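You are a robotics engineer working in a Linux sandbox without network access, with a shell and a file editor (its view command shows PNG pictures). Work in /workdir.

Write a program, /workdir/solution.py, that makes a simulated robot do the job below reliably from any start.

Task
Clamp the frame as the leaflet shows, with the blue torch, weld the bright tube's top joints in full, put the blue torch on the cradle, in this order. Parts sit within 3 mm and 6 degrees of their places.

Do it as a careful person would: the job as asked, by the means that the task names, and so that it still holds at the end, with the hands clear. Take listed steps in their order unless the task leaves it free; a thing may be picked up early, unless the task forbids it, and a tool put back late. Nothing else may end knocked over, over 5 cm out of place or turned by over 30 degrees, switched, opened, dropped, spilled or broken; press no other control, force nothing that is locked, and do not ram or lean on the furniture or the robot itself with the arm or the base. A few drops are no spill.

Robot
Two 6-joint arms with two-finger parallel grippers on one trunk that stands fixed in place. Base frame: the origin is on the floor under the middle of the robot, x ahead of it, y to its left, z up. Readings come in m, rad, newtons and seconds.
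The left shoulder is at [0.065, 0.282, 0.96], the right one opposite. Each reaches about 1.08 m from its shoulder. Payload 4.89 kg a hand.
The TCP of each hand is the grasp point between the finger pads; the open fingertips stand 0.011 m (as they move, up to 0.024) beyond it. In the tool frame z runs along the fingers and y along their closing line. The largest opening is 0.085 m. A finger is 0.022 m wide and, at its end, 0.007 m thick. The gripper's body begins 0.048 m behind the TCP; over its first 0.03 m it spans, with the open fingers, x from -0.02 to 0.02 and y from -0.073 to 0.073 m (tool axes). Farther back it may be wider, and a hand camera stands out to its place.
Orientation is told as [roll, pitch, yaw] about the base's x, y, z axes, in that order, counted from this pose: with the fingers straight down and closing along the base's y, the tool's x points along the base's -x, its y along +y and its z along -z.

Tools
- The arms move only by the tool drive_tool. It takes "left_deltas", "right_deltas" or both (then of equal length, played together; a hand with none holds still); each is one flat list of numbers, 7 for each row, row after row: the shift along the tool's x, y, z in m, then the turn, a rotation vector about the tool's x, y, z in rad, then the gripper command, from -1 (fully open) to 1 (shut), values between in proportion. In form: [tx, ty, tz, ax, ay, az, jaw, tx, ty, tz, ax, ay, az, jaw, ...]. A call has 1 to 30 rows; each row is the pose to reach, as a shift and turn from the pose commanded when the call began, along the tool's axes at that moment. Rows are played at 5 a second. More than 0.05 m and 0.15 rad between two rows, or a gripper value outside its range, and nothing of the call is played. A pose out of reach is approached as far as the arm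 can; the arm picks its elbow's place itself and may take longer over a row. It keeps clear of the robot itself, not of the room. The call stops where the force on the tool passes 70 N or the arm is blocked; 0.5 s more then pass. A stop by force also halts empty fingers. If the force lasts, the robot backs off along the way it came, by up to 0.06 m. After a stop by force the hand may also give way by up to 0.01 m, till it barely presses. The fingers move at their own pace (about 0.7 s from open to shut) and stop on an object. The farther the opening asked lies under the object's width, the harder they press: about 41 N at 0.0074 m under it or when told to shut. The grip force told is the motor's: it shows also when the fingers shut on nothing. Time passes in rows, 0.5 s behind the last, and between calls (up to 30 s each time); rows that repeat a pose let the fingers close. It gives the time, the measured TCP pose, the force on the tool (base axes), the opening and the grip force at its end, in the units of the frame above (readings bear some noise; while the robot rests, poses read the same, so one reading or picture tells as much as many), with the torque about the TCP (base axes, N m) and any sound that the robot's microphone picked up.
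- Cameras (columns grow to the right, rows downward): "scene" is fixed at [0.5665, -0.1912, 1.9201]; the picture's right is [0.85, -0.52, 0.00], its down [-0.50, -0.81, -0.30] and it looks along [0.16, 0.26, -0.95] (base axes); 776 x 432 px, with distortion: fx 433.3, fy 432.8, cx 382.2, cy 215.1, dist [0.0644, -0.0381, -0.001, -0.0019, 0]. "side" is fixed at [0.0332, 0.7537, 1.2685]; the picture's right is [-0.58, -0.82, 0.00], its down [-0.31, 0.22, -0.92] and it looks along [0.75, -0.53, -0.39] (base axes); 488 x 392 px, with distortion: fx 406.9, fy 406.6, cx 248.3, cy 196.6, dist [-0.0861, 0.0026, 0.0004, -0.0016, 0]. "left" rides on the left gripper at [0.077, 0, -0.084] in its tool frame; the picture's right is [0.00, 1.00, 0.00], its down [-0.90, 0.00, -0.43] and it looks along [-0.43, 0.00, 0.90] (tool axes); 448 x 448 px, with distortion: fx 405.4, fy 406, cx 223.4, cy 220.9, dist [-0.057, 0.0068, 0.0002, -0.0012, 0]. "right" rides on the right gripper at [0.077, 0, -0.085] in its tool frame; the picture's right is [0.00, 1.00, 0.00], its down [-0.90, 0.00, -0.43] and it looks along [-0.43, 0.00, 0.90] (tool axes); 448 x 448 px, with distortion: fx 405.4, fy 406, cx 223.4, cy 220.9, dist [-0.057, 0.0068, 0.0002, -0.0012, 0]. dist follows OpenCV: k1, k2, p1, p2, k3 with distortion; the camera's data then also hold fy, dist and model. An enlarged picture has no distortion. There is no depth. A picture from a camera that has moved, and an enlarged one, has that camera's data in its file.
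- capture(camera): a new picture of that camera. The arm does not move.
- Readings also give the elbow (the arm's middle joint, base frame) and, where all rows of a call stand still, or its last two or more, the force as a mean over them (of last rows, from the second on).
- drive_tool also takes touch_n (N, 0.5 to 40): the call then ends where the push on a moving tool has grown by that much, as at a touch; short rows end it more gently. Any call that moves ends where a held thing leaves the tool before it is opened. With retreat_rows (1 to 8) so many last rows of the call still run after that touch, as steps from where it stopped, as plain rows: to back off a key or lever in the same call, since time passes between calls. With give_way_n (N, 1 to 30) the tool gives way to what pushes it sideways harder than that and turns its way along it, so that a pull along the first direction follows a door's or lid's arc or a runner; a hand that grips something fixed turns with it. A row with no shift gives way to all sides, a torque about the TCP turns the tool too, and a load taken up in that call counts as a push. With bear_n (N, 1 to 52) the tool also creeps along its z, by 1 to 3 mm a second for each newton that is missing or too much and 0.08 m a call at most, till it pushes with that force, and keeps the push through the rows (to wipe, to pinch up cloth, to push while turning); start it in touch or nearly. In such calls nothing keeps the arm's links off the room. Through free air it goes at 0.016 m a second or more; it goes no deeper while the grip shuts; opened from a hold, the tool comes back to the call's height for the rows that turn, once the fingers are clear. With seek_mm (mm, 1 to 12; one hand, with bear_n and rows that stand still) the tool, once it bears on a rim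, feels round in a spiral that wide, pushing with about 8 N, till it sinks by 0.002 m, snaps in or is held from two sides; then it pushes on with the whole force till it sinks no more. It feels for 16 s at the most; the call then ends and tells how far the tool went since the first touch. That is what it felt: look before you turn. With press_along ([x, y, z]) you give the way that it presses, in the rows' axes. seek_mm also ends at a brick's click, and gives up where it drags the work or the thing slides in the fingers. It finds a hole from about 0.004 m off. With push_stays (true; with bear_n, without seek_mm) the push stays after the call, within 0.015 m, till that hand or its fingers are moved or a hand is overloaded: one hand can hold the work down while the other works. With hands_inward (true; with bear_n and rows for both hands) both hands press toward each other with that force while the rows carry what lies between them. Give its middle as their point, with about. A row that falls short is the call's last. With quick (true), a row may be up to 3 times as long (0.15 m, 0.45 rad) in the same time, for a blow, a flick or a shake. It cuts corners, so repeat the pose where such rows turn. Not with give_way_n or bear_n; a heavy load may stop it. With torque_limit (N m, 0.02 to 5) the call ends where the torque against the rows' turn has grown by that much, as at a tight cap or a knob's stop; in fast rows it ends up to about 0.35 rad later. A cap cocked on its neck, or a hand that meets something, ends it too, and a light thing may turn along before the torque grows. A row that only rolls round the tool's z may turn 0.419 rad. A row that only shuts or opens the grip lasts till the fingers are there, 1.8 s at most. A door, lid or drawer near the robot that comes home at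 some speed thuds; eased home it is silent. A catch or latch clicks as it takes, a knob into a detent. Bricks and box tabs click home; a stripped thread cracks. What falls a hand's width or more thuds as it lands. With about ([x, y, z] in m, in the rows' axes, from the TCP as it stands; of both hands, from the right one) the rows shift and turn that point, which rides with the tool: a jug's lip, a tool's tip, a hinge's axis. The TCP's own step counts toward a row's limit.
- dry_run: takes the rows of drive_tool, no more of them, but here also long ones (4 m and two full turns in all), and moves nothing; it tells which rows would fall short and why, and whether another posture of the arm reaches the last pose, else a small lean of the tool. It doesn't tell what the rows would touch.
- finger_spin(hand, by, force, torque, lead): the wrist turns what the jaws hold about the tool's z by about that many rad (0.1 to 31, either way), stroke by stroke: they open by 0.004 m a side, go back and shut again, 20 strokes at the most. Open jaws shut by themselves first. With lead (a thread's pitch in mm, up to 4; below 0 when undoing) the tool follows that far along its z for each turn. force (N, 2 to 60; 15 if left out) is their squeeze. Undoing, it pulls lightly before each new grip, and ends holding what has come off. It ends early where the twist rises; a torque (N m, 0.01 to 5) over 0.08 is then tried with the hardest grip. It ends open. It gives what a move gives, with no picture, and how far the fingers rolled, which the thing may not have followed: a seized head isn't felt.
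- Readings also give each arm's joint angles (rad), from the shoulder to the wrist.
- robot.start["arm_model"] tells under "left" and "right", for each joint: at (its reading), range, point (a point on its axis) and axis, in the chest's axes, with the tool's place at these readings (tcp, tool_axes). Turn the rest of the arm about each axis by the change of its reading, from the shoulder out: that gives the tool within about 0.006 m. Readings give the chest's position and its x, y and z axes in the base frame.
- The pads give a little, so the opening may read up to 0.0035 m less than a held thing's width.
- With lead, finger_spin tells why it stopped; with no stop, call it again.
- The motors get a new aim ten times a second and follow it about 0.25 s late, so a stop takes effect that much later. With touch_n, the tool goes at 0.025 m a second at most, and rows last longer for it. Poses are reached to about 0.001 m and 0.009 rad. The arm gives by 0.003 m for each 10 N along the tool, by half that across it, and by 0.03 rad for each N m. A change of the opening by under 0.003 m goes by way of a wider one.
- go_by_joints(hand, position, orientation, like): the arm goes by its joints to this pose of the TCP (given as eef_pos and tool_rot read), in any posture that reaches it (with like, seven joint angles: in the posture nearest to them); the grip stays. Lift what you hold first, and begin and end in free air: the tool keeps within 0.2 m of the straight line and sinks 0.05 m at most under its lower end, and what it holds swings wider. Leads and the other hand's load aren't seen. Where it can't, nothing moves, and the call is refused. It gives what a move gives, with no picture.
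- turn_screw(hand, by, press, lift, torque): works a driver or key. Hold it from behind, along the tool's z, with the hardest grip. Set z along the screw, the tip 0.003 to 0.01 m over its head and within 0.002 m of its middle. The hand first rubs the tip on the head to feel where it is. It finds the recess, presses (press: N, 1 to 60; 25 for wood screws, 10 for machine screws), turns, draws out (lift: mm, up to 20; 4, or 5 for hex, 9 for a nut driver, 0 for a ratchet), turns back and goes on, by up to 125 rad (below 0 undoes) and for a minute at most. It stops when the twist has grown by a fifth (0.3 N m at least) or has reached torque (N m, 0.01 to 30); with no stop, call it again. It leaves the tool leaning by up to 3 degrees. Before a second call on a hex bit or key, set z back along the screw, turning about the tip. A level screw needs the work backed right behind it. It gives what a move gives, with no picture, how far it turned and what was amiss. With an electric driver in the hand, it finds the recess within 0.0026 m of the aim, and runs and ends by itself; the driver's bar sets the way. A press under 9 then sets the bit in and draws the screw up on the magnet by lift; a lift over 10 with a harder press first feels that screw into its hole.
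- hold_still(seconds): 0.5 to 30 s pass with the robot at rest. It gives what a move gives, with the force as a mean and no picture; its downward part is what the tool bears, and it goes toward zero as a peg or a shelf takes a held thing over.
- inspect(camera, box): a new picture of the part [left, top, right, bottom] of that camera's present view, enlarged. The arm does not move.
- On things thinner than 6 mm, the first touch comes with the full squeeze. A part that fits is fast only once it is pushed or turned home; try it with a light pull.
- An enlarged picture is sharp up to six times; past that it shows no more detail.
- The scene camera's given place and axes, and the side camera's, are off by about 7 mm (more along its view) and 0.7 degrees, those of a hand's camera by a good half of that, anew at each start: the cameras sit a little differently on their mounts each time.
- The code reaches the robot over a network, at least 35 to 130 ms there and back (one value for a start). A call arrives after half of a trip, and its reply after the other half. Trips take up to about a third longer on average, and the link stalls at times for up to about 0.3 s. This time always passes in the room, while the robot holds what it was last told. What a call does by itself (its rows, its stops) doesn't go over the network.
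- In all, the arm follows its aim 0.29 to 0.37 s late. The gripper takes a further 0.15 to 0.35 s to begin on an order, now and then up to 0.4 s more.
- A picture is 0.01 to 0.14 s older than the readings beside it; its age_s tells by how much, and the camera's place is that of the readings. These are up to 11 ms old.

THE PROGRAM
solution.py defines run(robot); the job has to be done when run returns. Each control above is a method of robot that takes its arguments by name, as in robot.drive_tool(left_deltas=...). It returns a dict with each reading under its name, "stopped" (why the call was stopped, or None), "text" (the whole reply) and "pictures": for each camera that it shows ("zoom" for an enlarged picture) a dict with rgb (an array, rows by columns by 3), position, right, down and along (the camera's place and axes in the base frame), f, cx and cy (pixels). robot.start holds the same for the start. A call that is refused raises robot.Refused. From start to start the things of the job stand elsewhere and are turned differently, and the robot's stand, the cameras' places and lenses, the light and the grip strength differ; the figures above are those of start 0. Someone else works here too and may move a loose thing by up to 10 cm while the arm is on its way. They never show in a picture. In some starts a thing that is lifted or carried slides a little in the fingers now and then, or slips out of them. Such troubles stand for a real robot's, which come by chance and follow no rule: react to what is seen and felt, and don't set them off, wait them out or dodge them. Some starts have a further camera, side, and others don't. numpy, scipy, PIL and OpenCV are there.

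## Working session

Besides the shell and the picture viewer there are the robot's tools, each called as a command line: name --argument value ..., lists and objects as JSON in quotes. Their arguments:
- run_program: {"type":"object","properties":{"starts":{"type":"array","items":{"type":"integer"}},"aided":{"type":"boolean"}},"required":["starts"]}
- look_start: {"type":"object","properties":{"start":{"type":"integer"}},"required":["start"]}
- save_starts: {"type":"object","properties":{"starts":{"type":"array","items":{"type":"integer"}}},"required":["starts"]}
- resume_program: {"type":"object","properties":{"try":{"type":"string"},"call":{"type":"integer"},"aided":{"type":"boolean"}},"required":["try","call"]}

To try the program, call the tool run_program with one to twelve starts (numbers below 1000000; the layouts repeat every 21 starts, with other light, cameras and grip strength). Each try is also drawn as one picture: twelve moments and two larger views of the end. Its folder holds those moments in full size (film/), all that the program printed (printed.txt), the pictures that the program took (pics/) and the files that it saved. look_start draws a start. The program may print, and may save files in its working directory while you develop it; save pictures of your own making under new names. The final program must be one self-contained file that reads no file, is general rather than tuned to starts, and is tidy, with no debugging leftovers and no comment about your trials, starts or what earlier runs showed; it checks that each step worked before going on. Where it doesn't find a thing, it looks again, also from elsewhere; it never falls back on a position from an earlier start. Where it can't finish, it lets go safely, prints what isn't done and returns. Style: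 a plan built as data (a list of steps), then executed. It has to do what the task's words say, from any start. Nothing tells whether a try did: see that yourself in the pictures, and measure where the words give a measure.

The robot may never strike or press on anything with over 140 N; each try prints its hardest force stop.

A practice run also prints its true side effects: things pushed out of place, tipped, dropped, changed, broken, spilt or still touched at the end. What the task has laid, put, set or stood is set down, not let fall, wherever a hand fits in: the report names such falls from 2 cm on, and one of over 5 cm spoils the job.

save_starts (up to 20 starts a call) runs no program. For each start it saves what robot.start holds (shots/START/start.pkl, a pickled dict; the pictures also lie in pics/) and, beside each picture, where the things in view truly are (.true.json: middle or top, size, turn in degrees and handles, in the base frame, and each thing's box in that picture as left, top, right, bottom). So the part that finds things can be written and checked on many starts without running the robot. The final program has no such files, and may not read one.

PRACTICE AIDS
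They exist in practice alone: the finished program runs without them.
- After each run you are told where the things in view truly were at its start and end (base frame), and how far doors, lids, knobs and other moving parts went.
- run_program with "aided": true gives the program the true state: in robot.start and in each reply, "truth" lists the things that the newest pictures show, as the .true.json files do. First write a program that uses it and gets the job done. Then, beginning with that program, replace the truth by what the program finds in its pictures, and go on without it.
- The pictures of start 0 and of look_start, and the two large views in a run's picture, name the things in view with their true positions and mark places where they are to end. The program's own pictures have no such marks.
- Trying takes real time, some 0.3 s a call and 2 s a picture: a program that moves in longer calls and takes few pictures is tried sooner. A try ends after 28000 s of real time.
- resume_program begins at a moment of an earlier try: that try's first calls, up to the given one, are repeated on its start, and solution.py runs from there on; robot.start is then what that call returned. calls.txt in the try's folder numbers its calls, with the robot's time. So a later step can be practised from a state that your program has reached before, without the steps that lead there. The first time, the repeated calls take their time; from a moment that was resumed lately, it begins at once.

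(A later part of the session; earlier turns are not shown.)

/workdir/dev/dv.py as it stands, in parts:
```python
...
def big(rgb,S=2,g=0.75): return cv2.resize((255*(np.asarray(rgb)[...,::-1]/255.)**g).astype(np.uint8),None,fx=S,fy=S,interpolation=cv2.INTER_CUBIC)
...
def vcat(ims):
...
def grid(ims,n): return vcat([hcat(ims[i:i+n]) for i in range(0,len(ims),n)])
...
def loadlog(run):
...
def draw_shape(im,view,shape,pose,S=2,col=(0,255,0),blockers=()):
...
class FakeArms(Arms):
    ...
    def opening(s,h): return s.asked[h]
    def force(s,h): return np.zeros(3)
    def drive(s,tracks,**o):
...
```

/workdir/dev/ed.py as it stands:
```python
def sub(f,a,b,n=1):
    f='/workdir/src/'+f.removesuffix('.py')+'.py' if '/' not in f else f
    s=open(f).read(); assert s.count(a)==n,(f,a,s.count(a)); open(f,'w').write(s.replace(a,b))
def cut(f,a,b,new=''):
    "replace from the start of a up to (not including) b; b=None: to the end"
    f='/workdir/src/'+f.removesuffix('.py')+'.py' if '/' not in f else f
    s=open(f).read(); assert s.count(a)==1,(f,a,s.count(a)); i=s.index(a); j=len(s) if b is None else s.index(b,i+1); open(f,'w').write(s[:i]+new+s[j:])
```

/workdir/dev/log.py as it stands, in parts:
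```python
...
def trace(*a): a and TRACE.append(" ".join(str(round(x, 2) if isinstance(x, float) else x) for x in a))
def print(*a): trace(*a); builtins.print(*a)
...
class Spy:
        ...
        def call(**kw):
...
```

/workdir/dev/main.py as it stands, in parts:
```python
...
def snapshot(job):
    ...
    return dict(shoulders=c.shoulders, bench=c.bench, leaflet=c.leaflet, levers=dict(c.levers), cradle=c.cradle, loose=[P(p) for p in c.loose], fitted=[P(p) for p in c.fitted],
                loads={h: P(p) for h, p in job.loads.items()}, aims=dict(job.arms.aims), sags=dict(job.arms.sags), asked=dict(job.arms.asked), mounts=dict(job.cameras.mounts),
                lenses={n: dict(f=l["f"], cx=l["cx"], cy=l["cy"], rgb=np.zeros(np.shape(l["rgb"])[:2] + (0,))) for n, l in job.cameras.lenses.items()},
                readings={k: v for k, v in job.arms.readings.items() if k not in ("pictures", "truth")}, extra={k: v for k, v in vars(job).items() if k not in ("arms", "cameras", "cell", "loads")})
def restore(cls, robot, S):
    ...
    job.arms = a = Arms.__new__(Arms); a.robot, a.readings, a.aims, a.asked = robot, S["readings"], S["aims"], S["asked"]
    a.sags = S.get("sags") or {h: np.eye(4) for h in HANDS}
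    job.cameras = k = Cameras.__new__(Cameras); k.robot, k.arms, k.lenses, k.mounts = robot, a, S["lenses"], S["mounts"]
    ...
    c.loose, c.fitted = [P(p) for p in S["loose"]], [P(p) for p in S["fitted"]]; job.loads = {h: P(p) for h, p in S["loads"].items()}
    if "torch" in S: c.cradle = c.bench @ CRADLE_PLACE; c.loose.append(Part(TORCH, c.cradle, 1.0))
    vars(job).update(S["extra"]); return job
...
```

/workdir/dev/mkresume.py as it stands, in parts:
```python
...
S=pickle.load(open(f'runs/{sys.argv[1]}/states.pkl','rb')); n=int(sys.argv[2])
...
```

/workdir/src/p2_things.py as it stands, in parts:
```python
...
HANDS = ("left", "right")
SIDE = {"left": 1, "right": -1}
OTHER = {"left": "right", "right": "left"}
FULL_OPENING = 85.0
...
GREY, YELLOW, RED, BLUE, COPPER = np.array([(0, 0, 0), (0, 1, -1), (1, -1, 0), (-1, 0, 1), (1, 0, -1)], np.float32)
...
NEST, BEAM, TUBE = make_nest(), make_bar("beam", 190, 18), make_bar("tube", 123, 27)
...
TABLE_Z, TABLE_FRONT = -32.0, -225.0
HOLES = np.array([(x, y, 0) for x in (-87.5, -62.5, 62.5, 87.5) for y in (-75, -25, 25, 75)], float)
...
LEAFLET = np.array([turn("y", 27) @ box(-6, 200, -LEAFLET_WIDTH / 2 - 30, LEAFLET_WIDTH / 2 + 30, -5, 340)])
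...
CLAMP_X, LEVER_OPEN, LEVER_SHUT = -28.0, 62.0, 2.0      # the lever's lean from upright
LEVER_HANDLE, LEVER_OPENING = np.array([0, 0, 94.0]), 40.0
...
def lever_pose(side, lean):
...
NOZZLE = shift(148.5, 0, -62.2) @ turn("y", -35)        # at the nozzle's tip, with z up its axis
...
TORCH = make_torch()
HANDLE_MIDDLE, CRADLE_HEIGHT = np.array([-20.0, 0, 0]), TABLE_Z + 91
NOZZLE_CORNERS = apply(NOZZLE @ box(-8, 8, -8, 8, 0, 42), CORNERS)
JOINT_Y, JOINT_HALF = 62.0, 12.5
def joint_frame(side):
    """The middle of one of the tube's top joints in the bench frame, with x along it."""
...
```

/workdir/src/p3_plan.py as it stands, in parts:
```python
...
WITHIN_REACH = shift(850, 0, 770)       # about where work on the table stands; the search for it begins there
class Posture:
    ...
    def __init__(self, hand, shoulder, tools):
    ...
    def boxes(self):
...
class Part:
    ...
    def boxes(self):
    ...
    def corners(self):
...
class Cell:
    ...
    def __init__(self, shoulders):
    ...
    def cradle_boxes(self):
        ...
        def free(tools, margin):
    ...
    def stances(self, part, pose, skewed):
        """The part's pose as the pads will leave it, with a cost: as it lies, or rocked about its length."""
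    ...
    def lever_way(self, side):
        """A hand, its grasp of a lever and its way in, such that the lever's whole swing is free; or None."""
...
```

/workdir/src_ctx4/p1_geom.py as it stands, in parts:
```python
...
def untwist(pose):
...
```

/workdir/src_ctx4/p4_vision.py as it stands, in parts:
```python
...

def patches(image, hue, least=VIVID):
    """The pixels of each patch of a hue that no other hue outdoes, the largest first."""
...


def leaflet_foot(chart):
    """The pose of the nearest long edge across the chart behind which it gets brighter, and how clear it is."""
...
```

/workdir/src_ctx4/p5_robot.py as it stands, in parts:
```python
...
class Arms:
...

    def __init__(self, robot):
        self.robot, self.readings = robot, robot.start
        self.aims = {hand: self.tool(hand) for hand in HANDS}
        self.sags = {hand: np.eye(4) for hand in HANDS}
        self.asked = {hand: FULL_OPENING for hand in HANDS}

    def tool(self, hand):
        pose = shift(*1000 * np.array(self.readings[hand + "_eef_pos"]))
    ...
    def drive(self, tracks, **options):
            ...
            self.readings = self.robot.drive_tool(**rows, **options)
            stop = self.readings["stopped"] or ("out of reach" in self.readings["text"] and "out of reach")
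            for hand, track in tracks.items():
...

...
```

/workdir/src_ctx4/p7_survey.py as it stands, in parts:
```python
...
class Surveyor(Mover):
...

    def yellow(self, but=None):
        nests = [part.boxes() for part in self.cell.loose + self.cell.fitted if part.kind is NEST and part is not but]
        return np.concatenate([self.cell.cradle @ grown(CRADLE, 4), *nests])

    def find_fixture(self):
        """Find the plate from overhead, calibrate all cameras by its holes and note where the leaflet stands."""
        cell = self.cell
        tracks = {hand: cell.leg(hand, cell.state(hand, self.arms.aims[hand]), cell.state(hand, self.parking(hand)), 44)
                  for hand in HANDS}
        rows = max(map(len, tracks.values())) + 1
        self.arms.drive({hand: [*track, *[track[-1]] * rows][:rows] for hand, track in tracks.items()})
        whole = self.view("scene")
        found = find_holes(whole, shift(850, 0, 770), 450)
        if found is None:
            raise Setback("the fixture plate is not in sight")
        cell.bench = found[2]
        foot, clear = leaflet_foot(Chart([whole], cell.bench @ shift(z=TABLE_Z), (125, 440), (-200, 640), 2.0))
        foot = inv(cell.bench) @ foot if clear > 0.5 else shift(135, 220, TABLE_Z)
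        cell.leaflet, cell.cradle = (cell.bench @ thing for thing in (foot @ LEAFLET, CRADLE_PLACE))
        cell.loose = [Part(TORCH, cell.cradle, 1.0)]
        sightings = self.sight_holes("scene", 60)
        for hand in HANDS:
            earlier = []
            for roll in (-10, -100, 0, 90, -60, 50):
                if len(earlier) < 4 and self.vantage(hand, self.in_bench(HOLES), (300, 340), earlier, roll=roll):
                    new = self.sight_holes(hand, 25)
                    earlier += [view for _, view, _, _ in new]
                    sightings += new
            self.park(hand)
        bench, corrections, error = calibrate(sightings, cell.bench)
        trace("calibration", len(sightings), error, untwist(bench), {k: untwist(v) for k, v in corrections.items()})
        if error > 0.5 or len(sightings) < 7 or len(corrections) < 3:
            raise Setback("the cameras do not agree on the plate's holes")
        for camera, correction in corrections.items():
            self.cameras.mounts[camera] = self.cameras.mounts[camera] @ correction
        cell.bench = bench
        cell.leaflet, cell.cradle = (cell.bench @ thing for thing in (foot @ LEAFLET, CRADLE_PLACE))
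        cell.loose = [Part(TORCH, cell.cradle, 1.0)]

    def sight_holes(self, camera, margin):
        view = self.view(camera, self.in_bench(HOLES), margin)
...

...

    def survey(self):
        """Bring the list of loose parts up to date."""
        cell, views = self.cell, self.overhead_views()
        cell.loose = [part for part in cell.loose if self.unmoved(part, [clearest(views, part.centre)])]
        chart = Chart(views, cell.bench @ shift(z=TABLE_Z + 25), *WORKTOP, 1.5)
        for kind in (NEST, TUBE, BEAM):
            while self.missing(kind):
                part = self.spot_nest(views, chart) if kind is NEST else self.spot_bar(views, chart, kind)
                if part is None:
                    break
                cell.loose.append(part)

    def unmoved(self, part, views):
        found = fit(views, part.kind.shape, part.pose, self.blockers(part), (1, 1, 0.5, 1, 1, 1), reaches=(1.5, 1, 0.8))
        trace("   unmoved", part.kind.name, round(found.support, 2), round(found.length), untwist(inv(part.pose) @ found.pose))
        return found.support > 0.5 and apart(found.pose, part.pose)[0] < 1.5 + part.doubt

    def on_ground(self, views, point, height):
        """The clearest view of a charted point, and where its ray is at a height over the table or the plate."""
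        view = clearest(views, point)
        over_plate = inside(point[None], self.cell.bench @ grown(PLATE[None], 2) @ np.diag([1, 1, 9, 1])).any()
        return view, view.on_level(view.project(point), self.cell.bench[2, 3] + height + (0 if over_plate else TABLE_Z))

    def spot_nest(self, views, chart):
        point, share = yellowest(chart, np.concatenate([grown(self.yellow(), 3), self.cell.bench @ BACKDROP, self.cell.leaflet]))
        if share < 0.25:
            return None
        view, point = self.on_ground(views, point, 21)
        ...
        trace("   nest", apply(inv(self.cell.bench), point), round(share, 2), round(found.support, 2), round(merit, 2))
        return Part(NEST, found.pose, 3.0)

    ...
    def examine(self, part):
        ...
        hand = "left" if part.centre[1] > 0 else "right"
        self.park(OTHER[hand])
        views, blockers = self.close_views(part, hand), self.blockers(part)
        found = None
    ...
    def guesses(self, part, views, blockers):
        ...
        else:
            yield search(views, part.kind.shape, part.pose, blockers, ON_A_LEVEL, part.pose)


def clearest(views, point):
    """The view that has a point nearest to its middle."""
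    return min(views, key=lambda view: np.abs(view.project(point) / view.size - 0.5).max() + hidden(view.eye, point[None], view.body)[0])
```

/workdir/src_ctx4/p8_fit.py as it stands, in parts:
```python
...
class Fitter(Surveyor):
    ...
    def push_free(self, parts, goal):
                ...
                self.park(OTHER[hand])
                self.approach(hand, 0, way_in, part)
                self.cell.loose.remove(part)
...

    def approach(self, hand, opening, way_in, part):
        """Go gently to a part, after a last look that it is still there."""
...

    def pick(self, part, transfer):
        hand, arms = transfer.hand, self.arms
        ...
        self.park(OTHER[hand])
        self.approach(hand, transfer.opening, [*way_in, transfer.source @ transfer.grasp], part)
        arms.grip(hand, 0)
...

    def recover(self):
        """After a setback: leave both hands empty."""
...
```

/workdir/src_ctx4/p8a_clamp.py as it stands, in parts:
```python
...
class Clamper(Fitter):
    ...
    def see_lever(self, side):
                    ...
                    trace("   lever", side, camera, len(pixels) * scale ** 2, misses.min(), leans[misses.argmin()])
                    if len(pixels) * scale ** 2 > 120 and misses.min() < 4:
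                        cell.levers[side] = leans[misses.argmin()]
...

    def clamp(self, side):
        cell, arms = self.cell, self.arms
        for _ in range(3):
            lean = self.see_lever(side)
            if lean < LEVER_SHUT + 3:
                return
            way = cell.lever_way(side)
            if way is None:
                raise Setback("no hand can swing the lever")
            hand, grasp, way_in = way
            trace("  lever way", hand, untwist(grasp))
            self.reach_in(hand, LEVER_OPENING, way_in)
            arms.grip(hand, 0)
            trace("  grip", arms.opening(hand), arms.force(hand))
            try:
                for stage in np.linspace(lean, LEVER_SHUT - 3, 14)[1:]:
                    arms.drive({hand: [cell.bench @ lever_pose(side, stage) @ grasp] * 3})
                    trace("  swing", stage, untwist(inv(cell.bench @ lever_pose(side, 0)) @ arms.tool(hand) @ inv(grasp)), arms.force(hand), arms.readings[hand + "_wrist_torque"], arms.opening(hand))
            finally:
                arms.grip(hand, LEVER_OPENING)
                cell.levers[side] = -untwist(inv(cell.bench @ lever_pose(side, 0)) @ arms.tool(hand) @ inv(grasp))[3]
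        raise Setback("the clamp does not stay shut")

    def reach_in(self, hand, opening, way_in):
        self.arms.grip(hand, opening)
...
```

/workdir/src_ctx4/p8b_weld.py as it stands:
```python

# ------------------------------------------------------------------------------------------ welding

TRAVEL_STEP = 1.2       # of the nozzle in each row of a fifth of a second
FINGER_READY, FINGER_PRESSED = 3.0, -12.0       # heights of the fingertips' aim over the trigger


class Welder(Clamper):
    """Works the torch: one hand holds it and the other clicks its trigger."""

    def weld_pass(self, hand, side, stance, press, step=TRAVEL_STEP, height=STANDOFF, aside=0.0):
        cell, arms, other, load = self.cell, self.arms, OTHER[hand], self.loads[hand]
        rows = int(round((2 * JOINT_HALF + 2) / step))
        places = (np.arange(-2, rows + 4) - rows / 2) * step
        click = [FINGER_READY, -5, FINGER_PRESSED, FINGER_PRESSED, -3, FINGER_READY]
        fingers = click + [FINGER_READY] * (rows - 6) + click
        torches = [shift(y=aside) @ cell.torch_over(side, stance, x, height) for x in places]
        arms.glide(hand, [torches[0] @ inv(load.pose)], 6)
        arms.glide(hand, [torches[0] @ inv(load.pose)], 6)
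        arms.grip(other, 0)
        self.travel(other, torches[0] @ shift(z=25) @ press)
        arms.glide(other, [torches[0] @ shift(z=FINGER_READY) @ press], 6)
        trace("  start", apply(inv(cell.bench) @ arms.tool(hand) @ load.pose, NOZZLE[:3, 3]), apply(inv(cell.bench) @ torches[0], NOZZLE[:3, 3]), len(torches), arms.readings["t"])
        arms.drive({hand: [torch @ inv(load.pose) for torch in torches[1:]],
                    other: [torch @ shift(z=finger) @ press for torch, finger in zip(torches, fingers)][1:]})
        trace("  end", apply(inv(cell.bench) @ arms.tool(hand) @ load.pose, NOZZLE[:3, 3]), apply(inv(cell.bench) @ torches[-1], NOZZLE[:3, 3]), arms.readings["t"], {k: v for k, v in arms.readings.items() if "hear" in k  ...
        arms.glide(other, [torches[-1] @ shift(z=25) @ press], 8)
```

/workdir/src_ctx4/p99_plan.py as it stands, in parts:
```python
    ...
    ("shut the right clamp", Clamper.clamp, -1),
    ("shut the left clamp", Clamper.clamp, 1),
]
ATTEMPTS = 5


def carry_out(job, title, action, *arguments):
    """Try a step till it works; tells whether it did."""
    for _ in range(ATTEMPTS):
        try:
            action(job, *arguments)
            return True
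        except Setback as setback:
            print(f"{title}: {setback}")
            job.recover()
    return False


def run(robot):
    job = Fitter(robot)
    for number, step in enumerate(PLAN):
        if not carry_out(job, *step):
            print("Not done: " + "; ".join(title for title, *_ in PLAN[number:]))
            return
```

```bash
cd /workdir; cat > /tmp/e.py <<'EOF'
exec(open('dev/ed.py').read())
# ---- robot
sub('p5_robot','''        self.asked = {hand: FULL_OPENING for hand in HANDS}
''','''        self.asked = {hand: FULL_OPENING for hand in HANDS}
        self.clicks = 0
''')
sub('p5_robot','''            stop = self.readings["stopped"] or''','''            self.clicks += (self.readings.get("heard") or "").count("click")
            stop = self.readings["stopped"] or''')

# ---- vision
sub('p4_vision','''def leaflet_foot(chart):''','''def long_axis(points):
    return np.linalg.eigh(np.cov(points.T))[1][:, -1]


def torch_from_above(chart, masked):
    """The pose of a torch whose handle, the largest blue patch, lies level in the chart; the trigger tells its front."""
    image = chart.image * chart.free(masked)[..., None]
    blue, red = ([chart.point(cells) for cells in patches(image, hue)] for hue in (BLUE, RED))
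    if not blue or len(blue[0]) * chart.pitch ** 2 < 1500:
        return None
    handle, way = blue[0], long_axis(blue[0])
    middle = handle.mean(0) + way * np.percentile((handle - handle.mean(0)) @ way, (1, 99)).mean()
    trigger = min((points.mean(0) for points in red), key=lambda point: norm(point - middle), default=middle + way)
    return frame(middle, UP, way * np.sign((trigger - middle) @ way)) @ shift(*-HANDLE_MIDDLE)


def bead_gaps(view, joint):
    """The places along a joint at which no bead, warmer in colour than the steel, lies over its line."""
    chart = Chart([view], joint, (-20, 20), (-12, 12), 0.25)
    warmth = tint(blur(chart.image, 1.5), COPPER)
    bead = ndimage.binary_fill_holes(warmth > np.median(warmth) + 0.045)
    bead = ndimage.binary_opening(bead, np.ones((7, 7)))
    along = np.arange(bead.shape[1]) * chart.pitch - 20
    return along[~bead[len(bead) // 2] & (np.abs(along) < JOINT_HALF - 1)]


def leaflet_foot(chart):''')
sub('p4_vision','''def patches(image''','''def propped_poses(kind, pose, eye):
    """Poses of a bar that look like this one from the eye, with its ends higher or lower."""
    ends = apply(pose, np.outer((-1, 1), kind.outer[:3, 0]))
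    poses = []
    for rises in itertools.product(np.arange(-36, 73, 4.0), repeat=2):
        one, other = ends + (eye - ends) * np.array(rises)[:, None] / (eye - ends)[:, 2:]
        way = unit(other - one)
        if abs(way[2]) < 0.55:
            poses.append(frame((one + other) / 2, UP - way[2] * way, way))
    return np.concatenate([np.array(poses) @ shift(along) for along in range(-20, 21, 5)])


def patches(image''')

# ---- survey
cut('p7_survey','    def yellow(self','    def sight_holes','''    def yellow(self, but=None):
        nests = [part.boxes() for part in self.cell.loose + self.cell.fitted if part.kind is NEST and part is not but]
        return np.concatenate([grown(self.cell.cradle_boxes(), 4), *nests])

    def looks(self):
        """Views of the worktop, each with its camera: from overhead first, then from the hands, held high."""
        self.park(*HANDS)
        yield "scene", self.view("scene")
        for hand in HANDS:
            for y in (140, 400):
                if self.try_travel(hand, self.cell.bench @ frame((-170, SIDE[hand] * y, 360), -UP, (-1, 0, 0))):
                    yield hand, self.view(hand)
            self.park(hand)

    def find_fixture(self):
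        """Find the plate, and the leaflet and the cradle beside it; calibrate all cameras by the plate's holes."""
        cell = self.cell
        found = next(filter(None, (find_holes(view, WITHIN_REACH, 450) for _, view in self.looks())), None)
        if found is None:
            raise Setback("the fixture plate is not in sight")
        cell.bench = found[2]
        self.find_leaflet()
        self.find_cradle()
        sightings = self.sight_holes("scene", 60)
        for hand in HANDS:
            earlier = []
            for roll in (-10, -100, 0, 90, -60, 50):
                if len(earlier) < 4 and self.vantage(hand, self.in_bench(HOLES), (300, 340), earlier, roll=roll):
                    new = self.sight_holes(hand, 25)
                    earlier += [view for _, view, _, _ in new]
                    sightings += new
            self.park(hand)
        if len(sightings) < 6:
            raise Setback("the cameras do not see the plate's holes")
        bench, corrections, error = calibrate(sightings, cell.bench)
        trace("calibration", len(sightings), error, untwist(bench), {k: untwist(v) for k, v in corrections.items()})
        if error > 0.5 or not set(HANDS) <= set(corrections):
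            raise Setback("the cameras do not agree on the plate's holes")
        for camera, correction in corrections.items():
            self.cameras.mounts[camera] = self.cameras.mounts[camera] @ correction
        cell.leaflet, cell.bench = bench @ inv(cell.bench) @ cell.leaflet, bench
        self.find_cradle()

    def find_leaflet(self):
        for _, view in self.looks():
            foot, clear = leaflet_foot(Chart([view], self.cell.bench @ shift(z=TABLE_Z), (125, 440), (-200, 640), 2.0))
            trace("leaflet", clear, untwist(inv(self.cell.bench) @ foot))
            if clear > 0.5:
                self.cell.leaflet = foot @ LEAFLET
                return
        raise Setback("the leaflet's stand is not in sight")

    def find_cradle(self):
        """The cradle stands under the torch, which lies on it at first."""
        cell = self.cell
        for camera, view in self.looks():
            pose = torch_from_above(Chart([view], cell.bench @ shift(z=CRADLE_HEIGHT), *WORKTOP, 2.0), cell.leaflet)
            if pose is not None:
                view = self.view(camera, Part(TORCH, pose).corners(), 30)
                found = search([view], TORCH.shape, pose, cell.leaflet, (4, 3, 0.1, 0.1, 0.1, 1.5), pose)
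                trace("cradle", camera, found.support, untwist(inv(cell.bench) @ pose), untwist(inv(cell.bench) @ found.pose))
                if found.support > 0.4:
                    cell.cradle = found.pose
                    cell.loose = [Part(TORCH, found.pose, 1.0)]
                    return
        raise Setback("the torch is not in sight")

''')
cut('p7_survey','    def survey(self)','    def on_ground','''    def survey(self):
        """Bring the list of loose parts up to date; what the camera overhead misses, the hands look for."""
        cell, views = self.cell, self.overhead_views()
        cell.loose = [part for part in cell.loose if not self.has_moved(part, clearest(views, part.centre))]
        self.spot(views)
        if any(map(self.missing, STOCK)):
            for camera, view in self.looks():
                if camera in HANDS:
                    self.spot([view])

    def has_moved(self, part, view):
        """Whether a view shows that a part is not where it was."""
        blockers = self.blockers(part)
        if view.shows(part.corners(), blockers).mean() < 0.3:
            return False
        found = fit([view], part.kind.shape, part.pose, blockers, (1, 1, 0.5, 1, 1, 1), reaches=(1.5, 1, 0.8))
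        trace("   unmoved", part.kind.name, round(found.support, 2), round(found.length), untwist(inv(part.pose) @ found.pose))
        return found.support < 0.5 or apart(found.pose, part.pose)[0] > 1.5 + part.doubt

    def spot(self, views):
        """Add the missing parts that the views show to the list."""
        chart = Chart(views, self.cell.bench @ shift(z=TABLE_Z + 25), *WORKTOP, 1.5)
        for kind, spot in ((TORCH, self.spot_torch), (NEST, self.spot_nest), (TUBE, self.spot_bar), (BEAM, self.spot_bar)):
            while self.missing(kind) and (part := spot(views, chart, kind)):
                self.cell.loose.append(part)

''')
sub('p7_survey','''    def spot_nest(self, views, chart):''','''    def spot_torch(self, views, chart, kind):
        pose = torch_from_above(chart, self.cell.leaflet)
        if pose is None:
            return None
        view, middle = self.on_ground(views, apply(pose, HANDLE_MIDDLE), 16.5)
        cradled = apply(self.cell.cradle, HANDLE_MIDDLE)
        if norm(view.on_level(view.project(middle), cradled[2]) - cradled) < 12:
            return Part(kind, self.cell.cradle, 3.0)
        return Part(kind, shift(*middle - apply(pose, HANDLE_MIDDLE)) @ pose, 30.0)

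    def spot_nest(self, views, chart, kind):''')
sub('p7_survey','return Part(NEST, found.pose, 3.0)','return Part(kind, found.pose, 3.0)')
cut('p7_survey','''        else:
            yield search(views, part.kind.shape''','\n\ndef clearest','''        elif part.kind is TORCH:
            yield search(views, TORCH.shape, part.pose, blockers, (2, 2, 1, 1, 0.5, 0.5), part.pose)
        else:
            yield search(views, part.kind.shape, part.pose, blockers, ON_A_LEVEL, part.pose)
            yield find_propped_bar(views, part.kind, part.pose, blockers, self.cameras.mounts["scene"][:3, 3])
''')
cut('p4_vision','def propped_poses','def patches','''def find_propped_bar(views, kind, pose, blockers, eye):
    """The fit of a bar that looked from the eye as if it lay at a pose, but whose ends may be higher or lower."""
    ends = apply(pose, np.outer((-1, 1), kind.outer[:3, 0]))
    rises = np.array(list(itertools.product(np.arange(-36, 73, 4.0), repeat=2)))[..., None]
    ends = ends + (eye - ends) * rises / (eye - ends)[:, 2:]
    ways = unit(ends[:, 1] - ends[:, 0])
    poses = frame(ends.mean(1), UP - ways[:, 2:] * ways, ways)[np.abs(ways[:, 2]) < 0.55]
    poses = np.concatenate([poses @ shift(along) for along in range(-20, 21, 5)])
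    starts = [start for roll in (turn("x", angle) for angle in range(-30, 46, 15))
              for start in rank_poses(views, kind.shape, pose @ roll, poses @ roll, blockers, 2.0)[:3]]
    return max((fit(views, kind.shape, start, blockers, (4, 3, 3, 8, 2, 2), start) for start in starts),
               key=lambda found: found.support)


''')

# ---- fitting
cut('p8_fit','    def approach(self','    def pick(self','''    def approach(self, hand, opening, way_in, part=None):
        """Go in gently; where it is for a loose part, after a last look that this is still there."""
        self.park(OTHER[hand])
        self.arms.grip(hand, opening)
        self.travel(hand, way_in[0])
        if part and self.has_moved(part, self.view(hand, part.corners(), 15)):
            self.cell.loose.remove(part)
            raise Setback(f"the {part.kind.name} has moved")
        if self.arms.glide(hand, way_in[1:], 5, touch_n=8):
            self.arms.glide(hand, way_in[:1], 8)
            raise Setback("the hand met something on its way in")

''')
sub('p8_fit','''                self.park(OTHER[hand])
                self.approach(hand, 0''','''                self.approach(hand, 0''')
sub('p8_fit','''        self.park(OTHER[hand])
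        self.approach(hand, transfer''','''        self.approach(hand, transfer''')
cut('p8_fit','    def recover(self)',None,'''    def free_hands(self):
        """Forget a load that has slipped out, and put down one that an earlier attempt left in a hand; keep the torch."""
        for hand, load in self.loads.items():
            if load and self.arms.opening(hand) < 2:
                self.loads[hand] = None
            elif load and load.kind is not TORCH:
                self.put_aside(hand)
''')
cut('p8a_clamp','    def clamp(self',None,'''    def clamp(self, side):
        """Take a lever by its handle and swing it over till it is seen to stay upright."""
        cell, arms = self.cell, self.arms
        for _ in range(3):
            lean = self.see_lever(side)
            if lean < LEVER_SHUT + 4:
                cell.levers[side] = LEVER_SHUT
                return
            way = cell.lever_way(side)
            if way is None:
                raise Setback("no hand can swing the lever")
            hand, grasp, way_in = way
            self.approach(hand, LEVER_OPENING, way_in)
            arms.grip(hand, 0)
            trace("  lever grip", hand, untwist(grasp), arms.opening(hand), arms.force(hand))
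            try:
                swing = [cell.bench @ lever_pose(side, passing) @ grasp for passing in np.linspace(lean, LEVER_SHUT - 2.5, 28)]
                arms.drive({hand: swing[1:] + swing[-1:] * 2}, touch_n=40)
                trace("  swung", arms.force(hand), arms.clicks)
            finally:
                cell.levers[side] = -untwist(inv(cell.bench @ lever_pose(side, 0)) @ arms.tool(hand) @ inv(grasp))[3]
                arms.grip(hand, LEVER_OPENING)
        raise Setback("the clamp does not stay shut")
''')
sub('p8a_clamp','misses.min() < 4','misses.min() < 7')

open('src/p8b_weld.py','w').write('''

# ------------------------------------------------------------------------------------------ welding

TRAVEL_STEP, RUN_ON = 1.2, 1.7      # the nozzle's way in a row of 0.2 s, and how far the arc goes past a bare stretch
CLEAR, TOUCHING, PRESSED = 25.0, -3.0, -12.0        # heights of the fingertips' aim over the trigger
GIVE = 3.0      # by how much the torch yields to a finger that clicks it


class Welder(Clamper):
    """Works the torch: one hand holds it and the other clicks its trigger."""

    def holder(self):
        return next((hand for hand in HANDS if self.loads[hand]), None)

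    def burning(self):
        return self.arms.clicks % 2 == 1

    def loose_torch(self):
        self.survey()
        torch = next((part for part in self.cell.loose if part.kind is TORCH), None)
        if torch is None:
            raise Setback("the torch is not in sight")
        self.examine(torch)
        return torch

    def take_torch(self):
        """Lift the torch off its cradle; from here on each click switches it."""
        if not self.holder():
            torch = self.loose_torch()
            self.arms.clicks = 0
            if apart(torch.pose, self.cell.cradle)[0] < 6:
                self.cell.cradle = torch.pose
            self.lift_torch(torch)

    def lift_torch(self, torch):
        transfer = self.cell.torch_transfer(torch)
        if transfer is None:
            raise Setback("no hand can take the torch")
        trace("  torch transfer", transfer.hand, transfer.cost, untwist(transfer.grasp), untwist(inv(transfer.lying) @ transfer.source))
        self.pick(torch, transfer)

    def weld(self, side):
        """Weld a joint, and then whatever stretch of it the pictures show to be bare."""
        if not self.holder():
            self.lift_torch(self.loose_torch())
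        hand = self.holder()
        gaps = self.bare_places(hand, side) if side in self.begun else np.array([-JOINT_HALF, JOINT_HALF])
        for _ in range(3):
            if len(gaps):
                self.lay_bead(hand, side, gaps[0] - RUN_ON, gaps[-1] + RUN_ON)
                gaps = self.bare_places(hand, side)
                breaks = np.nonzero(np.diff(gaps) > 6)[0]
                gaps = gaps[:breaks[0] + 1] if len(breaks) else gaps
        if len(gaps):
            raise Setback("the joint is not covered")

    def take_aim(self, hand, side):
        """Hold the torch over a joint, measure its nozzle and bring the other hand over the trigger.

        Tells the nozzle's stance, the pressing hand's pose on the torch and how the torch looks from its own hand.
        """
        cell, other, load = self.cell, OTHER[hand], self.loads[hand]
        for measured in (False, True):
            _, stance, press = cell.weld_way(hand, load.pose, side)
            if stance is None:
                self.hang_up(hand)
                raise Setback("the joint is out of reach as the torch is held")
            self.park(other)
            torch = cell.torch_over(side, stance, -JOINT_HALF, AIMING_HEIGHT)
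            self.travel(hand, torch @ inv(load.pose))
            if not measured:
                look = self.measure_nozzle(hand)
        self.arms.grip(other, 0)
        self.travel(other, torch @ shift(z=CLEAR) @ press)
        return stance, press, look

    def measure_nozzle(self, hand):
        other, load = OTHER[hand], self.loads[hand]
        look = self.view(hand)
        self.measure_load(hand, True)
        tool = self.arms.tool(hand)
        nozzle = apply(tool @ load.pose, NOZZLE_CORNERS)
        views = [self.view(other, nozzle, 12)]
        if self.vantage(other, nozzle, (190, 240, 300), views):
            views.append(self.view(other, nozzle, 12))
        found = fit([look, *views], TORCH.shape, tool @ load.pose, self.blockers(), (1.5, 0.7, 1.5, 0.5, 0.7, 0.5), tool, (2, 1.5, 1, 0.8))
        trace("  nozzle", len(views), round(found.support, 2), untwist(inv(tool @ load.pose @ NOZZLE) @ found.pose @ NOZZLE))
        if found.support < 0.5:
            raise Setback("the nozzle is not seen clearly")
        load.pose = inv(tool) @ found.pose
        return look

    def has_slid(self, hand, look):
        """Whether the trigger has moved in the picture of the hand that holds the torch."""
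        view = self.view(hand)
        around = view.cover(self.arms.tool(hand) @ self.loads[hand].pose @ grown(TORCH.boxes[1:2], 5)) > 0
        around &= view.cover(grown(self.limb(OTHER[hand])[:6], 3)) == 0
        before, now = ((tint(blur(one.image, 1.0), RED) > VIVID) & around for one in (look, view))
        moved = ndimage.binary_erosion(before ^ now, iterations=2).sum()
        trace("  slid", moved, (before ^ now).sum(), before.sum(), now.sum())
        return moved > 40

    def both_rows(self, hand, press, torches, fingers):
        """Rows for the two hands from the torch's poses and the fingertips' heights over its trigger."""
        torches = [torch @ shift(z=GIVE * (finger <= PRESSED)) for torch, finger in zip(torches, fingers)]
        return {hand: [torch @ inv(self.loads[hand].pose) for torch in torches],
                OTHER[hand]: [torch @ shift(z=finger) @ press for torch, finger in zip(torches, fingers)]}

    def lay_bead(self, hand, side, start, end):
        """Click the torch on, travel from start to end along a joint, click it off and lift it, all in one call."""
        cell, arms = self.cell, self.arms
        stance, press, look = self.take_aim(hand, side)
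        self.switch_off(hand, press)
        count = max(round((end - start) / TRAVEL_STEP), 5)
        places = (start + end) / 2 + (np.arange(count + 7) - count / 2 - 1.4) * TRAVEL_STEP
        heights = STANDOFF + np.r_[np.zeros(count + 4), 8, 20, AIMING_HEIGHT - STANDOFF]
        torches = [cell.torch_over(side, stance, *place) for place in zip(places, heights)]
        click = [TOUCHING, PRESSED, PRESSED, TOUCHING]
        descent = straight(cell.torch_over(side, stance, -JOINT_HALF, AIMING_HEIGHT), torches[0], 6)
        arms.drive(self.both_rows(hand, press, descent + torches[:1] * 2, [CLEAR] * (len(descent) + 2)))
        if self.has_slid(hand, look):
            arms.drive(self.both_rows(hand, press, descent[::-1], [CLEAR] * len(descent)))
            raise Setback("the torch has slid in the fingers")
        arms.drive(self.both_rows(hand, press, torches[:1] * 6, np.linspace(CLEAR, TOUCHING, 6)))
        trace("  start", apply(inv(cell.bench @ joint_frame(side)) @ arms.tool(hand) @ self.loads[hand].pose, NOZZLE[:3, 3]), places[0], untwist(stance), arms.force(OTHER[hand]))
        self.begun.add(side)
        arms.drive(self.both_rows(hand, press, torches[1:], (click + [2] * (count - 4) + click + [4, 14, CLEAR])[1:]))
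        trace("  passed", arms.clicks, self.has_slid(hand, look))
        self.switch_off(hand, press)

    def switch_off(self, hand, press):
        for depth in (PRESSED, PRESSED - 4, PRESSED - 8):
            if self.burning():
                torch = self.arms.aims[hand] @ self.loads[hand].pose
                self.arms.drive(self.both_rows(hand, press, [torch] * 7, [10, TOUCHING, depth, depth, TOUCHING, 10, CLEAR]))
        if self.burning():
            raise Setback("the torch does not click off")

    def bare_places(self, hand, side):
        """Draw the torch back, and let the other hand look for places on a joint that are not welded."""
        other, joint = OTHER[hand], self.cell.bench @ joint_frame(side)
        self.park(other)
        back = -unit((self.arms.aims[hand] @ self.loads[hand].pose)[:3, 0] * (1, 1, 0))
        any(self.try_travel(hand, shift(*80 * back + rise * UP) @ self.arms.aims[hand]) for rise in (20, 60, 100))
        points, views = apply(joint, list(itertools.product((-14, 14), (-5, 5), (0.5,)))), []
        while len(views) < 3 and self.vantage(other, points, (200, 250, 300), views):
            views.append(self.view(other, points, 14))
            if views[-1].shows(points, self.limb(hand)).all():
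                trace("  bead", side, bead_gaps(views[-1], joint), views[-1].number)
                return bead_gaps(views[-1], joint)
        raise Setback("no camera gets to see the joint")

    def hang_up(self, hand):
        """Lay the torch on its cradle and let go of it."""
        cell, load = self.cell, self.loads[hand]
        self.park(OTHER[hand])
        for target, _ in cell.stances(load, cell.cradle, False) + sorted(cell.stances(load, cell.cradle, True), key=lambda option: option[1]):
            if self.hover(hand, target):
                return self.put(hand, target, True)
        raise Setback("the cradle is out of reach as the torch is held")

    def put_torch_back(self):
        for _ in range(3):
            if self.holder():
                self.hang_up(self.holder())
            torch = self.loose_torch()
            trace("  torch on cradle", untwist(inv(self.cell.cradle) @ torch.pose))
            if np.all(np.less(apart(torch.pose, self.cell.cradle), (4, 6))):
                self.park(*HANDS)
                return
            self.lift_torch(torch)
        raise Setback("the torch does not get to its place")
''')
sub('p8b_weld','''    def holder(self):''','''    def __init__(self, robot):
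        super().__init__(robot)
        self.begun = set()      # the joints on which an arc has been struck

    def holder(self):''')
cut('p99_plan','''    ("shut the left clamp"''',None,'''    ("shut the left clamp", Clamper.clamp, 1),
    ("take the torch", Welder.take_torch),
    ("weld the left joint", Welder.weld, 1),
    ("weld the right joint", Welder.weld, -1),
    ("lay the torch on its cradle", Welder.put_torch_back),
]
ATTEMPTS = 6


def carry_out(job, title, action, *arguments):
    """Try a step till it works; tells whether it did."""
    for _ in range(ATTEMPTS):
        try:
            job.free_hands()
            action(job, *arguments)
            return True
        except (Setback, job.arms.robot.Refused) as setback:
            print(f"{title}: {setback}")
    return False


def run(robot):
    job = Welder(robot)
    for number, step in enumerate(PLAN):
        if not carry_out(job, *step):
            print("Not done: " + "; ".join(title for title, *_ in PLAN[number:]))
            return
''')
sub('dev/main.py','a.sags = S.get','a.clicks = S.get("clicks", 0); job.begun = set(); a.sags = S.get')
sub('dev/main.py','sags=dict(job.arms.sags),','sags=dict(job.arms.sags), clicks=job.arms.clicks,')
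sub('dev/main.py','extra={k: v for','extra={k: copy.deepcopy(v) for')
sub('dev/main.py','c.bench @ CRADLE_PLACE','c.bench @ shift(80, -370, 59) @ turn("z", 90)')
EOF
python3 /tmp/e.py; grep -n "def obstacles" -A6 src/p3_plan.py; python3 dev/mkresume.py 014_start0 10; ./build.sh dev/log.py dev/main.py dev/resume.py
```

```text
92:    def obstacles(self, but=None):
93-        boxes = [self.bench @ np.array([TABLE, PLATE, RACK, *FITTINGS, *BACKDROP, *TORCH_LEAD]), self.clamps(),
94-                 self.leaflet, self.cradle_boxes()]
95-        return np.concatenate(boxes + [part.boxes() for part in self.loose + self.fitted if part is not but])
96-
97-    def room(self, hand, tools, boxes, obstacles, spare=0.0):
98-        """Clearance of boxes that ride on the tool, and of the arm; minus infinity where out of reach."""
call 311 steps [8, 9, 10, 11, 12]
```

resume_program --try "014_start0" --call 311 --aided true

```text
start 0: the program ran to its end; ended at 912 s after 95 calls; force stops 0; side effects: none; picture: runs/019_start0/film.png
truly, at the start (base frame, m): yellow nest middle [0.671, 0.374, 0.756], turned -94.0 degrees; yellow nest middle [0.637, 0.136, 0.754], turned 10.0 degrees; yellow nest middle [0.684, 0.306, 0.756], turned -89.0 degrees; yellow nest middle [0.771, -0.178, 0.756], turned -105.0 degrees; dark beam middle [0.833, 0.452, 0.752], turned 153.0 degrees; dark beam middle [0.915, 0.582, 0.752], turned -172.0 degrees; bright tube middle [0.677, 0.494, 0.752], turned 114.0 degrees; blue torch middle [0.925, -0.259, 0.806], turned -90.0 degrees; cradle top [0.925, -0.27, 0.813], turned -90.0 degrees; right fixture clamp lever middle [0.817, -0.113, 0.833], turned to 60.0 degrees (shut 0.0, open 60.0); right fixture clamp arm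 middle [0.817, -0.018, 0.861], turned to 80.0 degrees (shut -2.0, open 82.0); left fixture clamp arm middle [0.817, 0.218, 0.861], turned to 80.0 degrees (shut -2.0, open 82.0); left fixture clamp lever middle [0.817, 0.313, 0.833], turned to 60.0 degrees (shut 0.0, open 60.0); blue torch trigger middle [0.925, -0.24, 0.853], slid to -0.0 (shut 0.0, open 0.005)
truly, at the end (base frame, m): yellow nest middle [0.923, 0.175, 0.776], turned 90.0 degrees; yellow nest middle [0.767, 0.175, 0.776], turned -90.0 degrees; yellow nest middle [0.923, 0.025, 0.776], turned 90.0 degrees; yellow nest middle [0.767, 0.025, 0.776], turned -90.0 degrees; dark beam middle [0.845, 0.025, 0.79], turned 180.0 degrees; dark beam middle [0.846, 0.175, 0.79], turned 180.0 degrees; bright tube middle [0.87, 0.099, 0.79], turned 90.0 degrees; blue torch middle [0.926, -0.257, 0.806], turned -90.0 degrees; cradle top [0.925, -0.27, 0.813], turned -90.0 degrees
truly, parts that move: right fixture clamp lever turns from 0 (shut) to 60 (open) degrees: 60 at the start, -0 to 60 on the way, 0 at the end; right fixture clamp arm turns from -2 (shut) to 82 (open) degrees: 80 at the start, 0 to 80 on the way, 0 at the end; left fixture clamp arm turns from -2 (shut) to 82 (open) degrees: 80 at the start, 0 to 80 on the way, 0 at the end; left fixture clamp lever turns from 0 (shut) to 60 (open) degrees: 60 at the start, -0 to 60 on the way, 0 at the end; blue torch trigger slides from 0 (shut) to 5 (open) mm: -0 at the start, -0 to -0 on the way, -0 at the end; orange welder switch turns from 0 (shut) to 90 (open) degrees: 90 at the start, 90 to 90 on the way, 90 at the end; orange welder dial turns from -120 (shut) to 120 (open) degrees: -0 at the start, -0 to -0 on the way, -0 at the end
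take the torch: the torch is not where it was seen
== end   call 406 t 912 real 495
```

```bash
cd /workdir; cut -c1-200 runs/019_start0/trace.txt | grep -v "off aim"
```

```text
== 10 take the torch   call 311 view 0 t 0 real 0
   unmoved torch 0.88 550 [-0.04  0.1   0.    0.06  0.24 -0.13]
   examine torch 0.52 767 [ 0.14  0.57 -0.14 -0.45 -0.01  0.16] [  79.43 -369.86   58.86]
take the torch: the torch is not where it was seen
   examine torch 0.56 773 [ 0.54 -0.3  -0.19 -0.67 -0.15  0.23] [  80.3  -369.46   58.81]
  torch transfer right 2.27 [-27.35   0.     8.75 169.14   0.    61.56] [-0.  0.  0.  0.  0.  0.]
  grip 34.2 [-2.9  0.5 -0.3] [-0.06, 0.09, -0.14] [ 0.49  0.41  0.26  0.41  0.02 -0.05]
== 11 weld the left joint   call 333 view 11 t 713 real 77
  load 2 0.74 572 [-1.12 -0.26 -0.75  0.12 -0.15  0.44] [0.09 0.23 0.15 0.19 0.08 0.31]
  nozzle 2 0.64 [-0.18  0.11  0.25 -0.03  0.03  0.14]
  slid 0 108 1285 1369
  start [-18.28  -1.24  12.15] -16.08 [ 0.    0.    0.    4.19 -7.25 59.9 ] [-0.3 -0.4 -0.3]
   [drive_tool t=762.9] heard: click, click
  slid 4 130 1660 1736
  passed 2 False
  bead 1 [] 18
== 12 weld the right joint   call 356 view 19 t 777 real 205
  load 2 0.66 583 [ 0.21 -0.9  -0.17 -0.2   0.28  0.68] [0.11 0.24 0.15 0.19 0.07 0.32]
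  nozzle 2 0.65 [-0.09  0.43 -1.11  0.08 -0.05  0.19]
  slid 0 37 1473 1458
  start [-16.5   -0.54  11.7 ] -16.08 [ 0.  0.  0.  0.  0. 60.] [-0.7  0.6  1. ]
   [drive_tool t=831.3] heard: click, click
  slid 0 46 1297 1291
  passed 4 False
  bead -1 [] 26
== 13 lay the torch on its cradle   call 381 view 27 t 846 real 371
  load 2 0.54 366 [-0.32  1.19 -0.26  0.2   0.46 -0.82] [0.15 0.23 0.4  0.15 0.22 0.36]
  above [-0.06  0.11 -0.21] [-0.55 -0.61 31.92] [ 0.6  1.  -2.7]
  lowered True [0.05 0.11 0.02] [ 0.45  0.79 -0.38] [-0.6  1.6  0.9] [-0.09, 0.05, 0.04]
   unmoved torch 0.87 550 [-0.14 -0.13  0.12  0.54  0.41 -0.49]
   examine torch 0.57 790 [ 0.28 -0.54  0.11  0.12  0.1  -0.12] [  81.25 -368.38   58.57]
  torch on cradle [ 1.07 -0.96 -0.26  0.24  0.05 -0.1 ]
== end   call 406 t 912 real 495
```

```bash
cd /workdir; python3 dev/t_bead.py 019_start0 '(18,1),(26,-1)'; cp m1.png m2.png; cat > /tmp/a.py <<'EOF'
exec(open('dev/dv.py').read())
L=loadlog('019_start0'); ims=[]
for n in (3,4,8,9):
    e=L[n]; T=[p for k,p,d in L[10]['loose'] if k=='torch'][0]; S=1.0
    im=big(e['rgb'],S,.7); draw_shape(im,e['view'],TORCH.shape,T,S); ims.append(im)
for n in (14,15,16,17):
    e=L[n]; T=e['tools']['right']@L[17]['loads']['right'][1]; S=1.0
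    im=big(e['rgb'],S,.7); draw_shape(im,e['view'],TORCH.shape,T,S); ims.append(im)
cv2.imwrite('m1.png',vcat([grid(ims,4),cv2.imread('m2.png')]))
EOF
python3 /tmp/a.py
```

```text
(no output)
```

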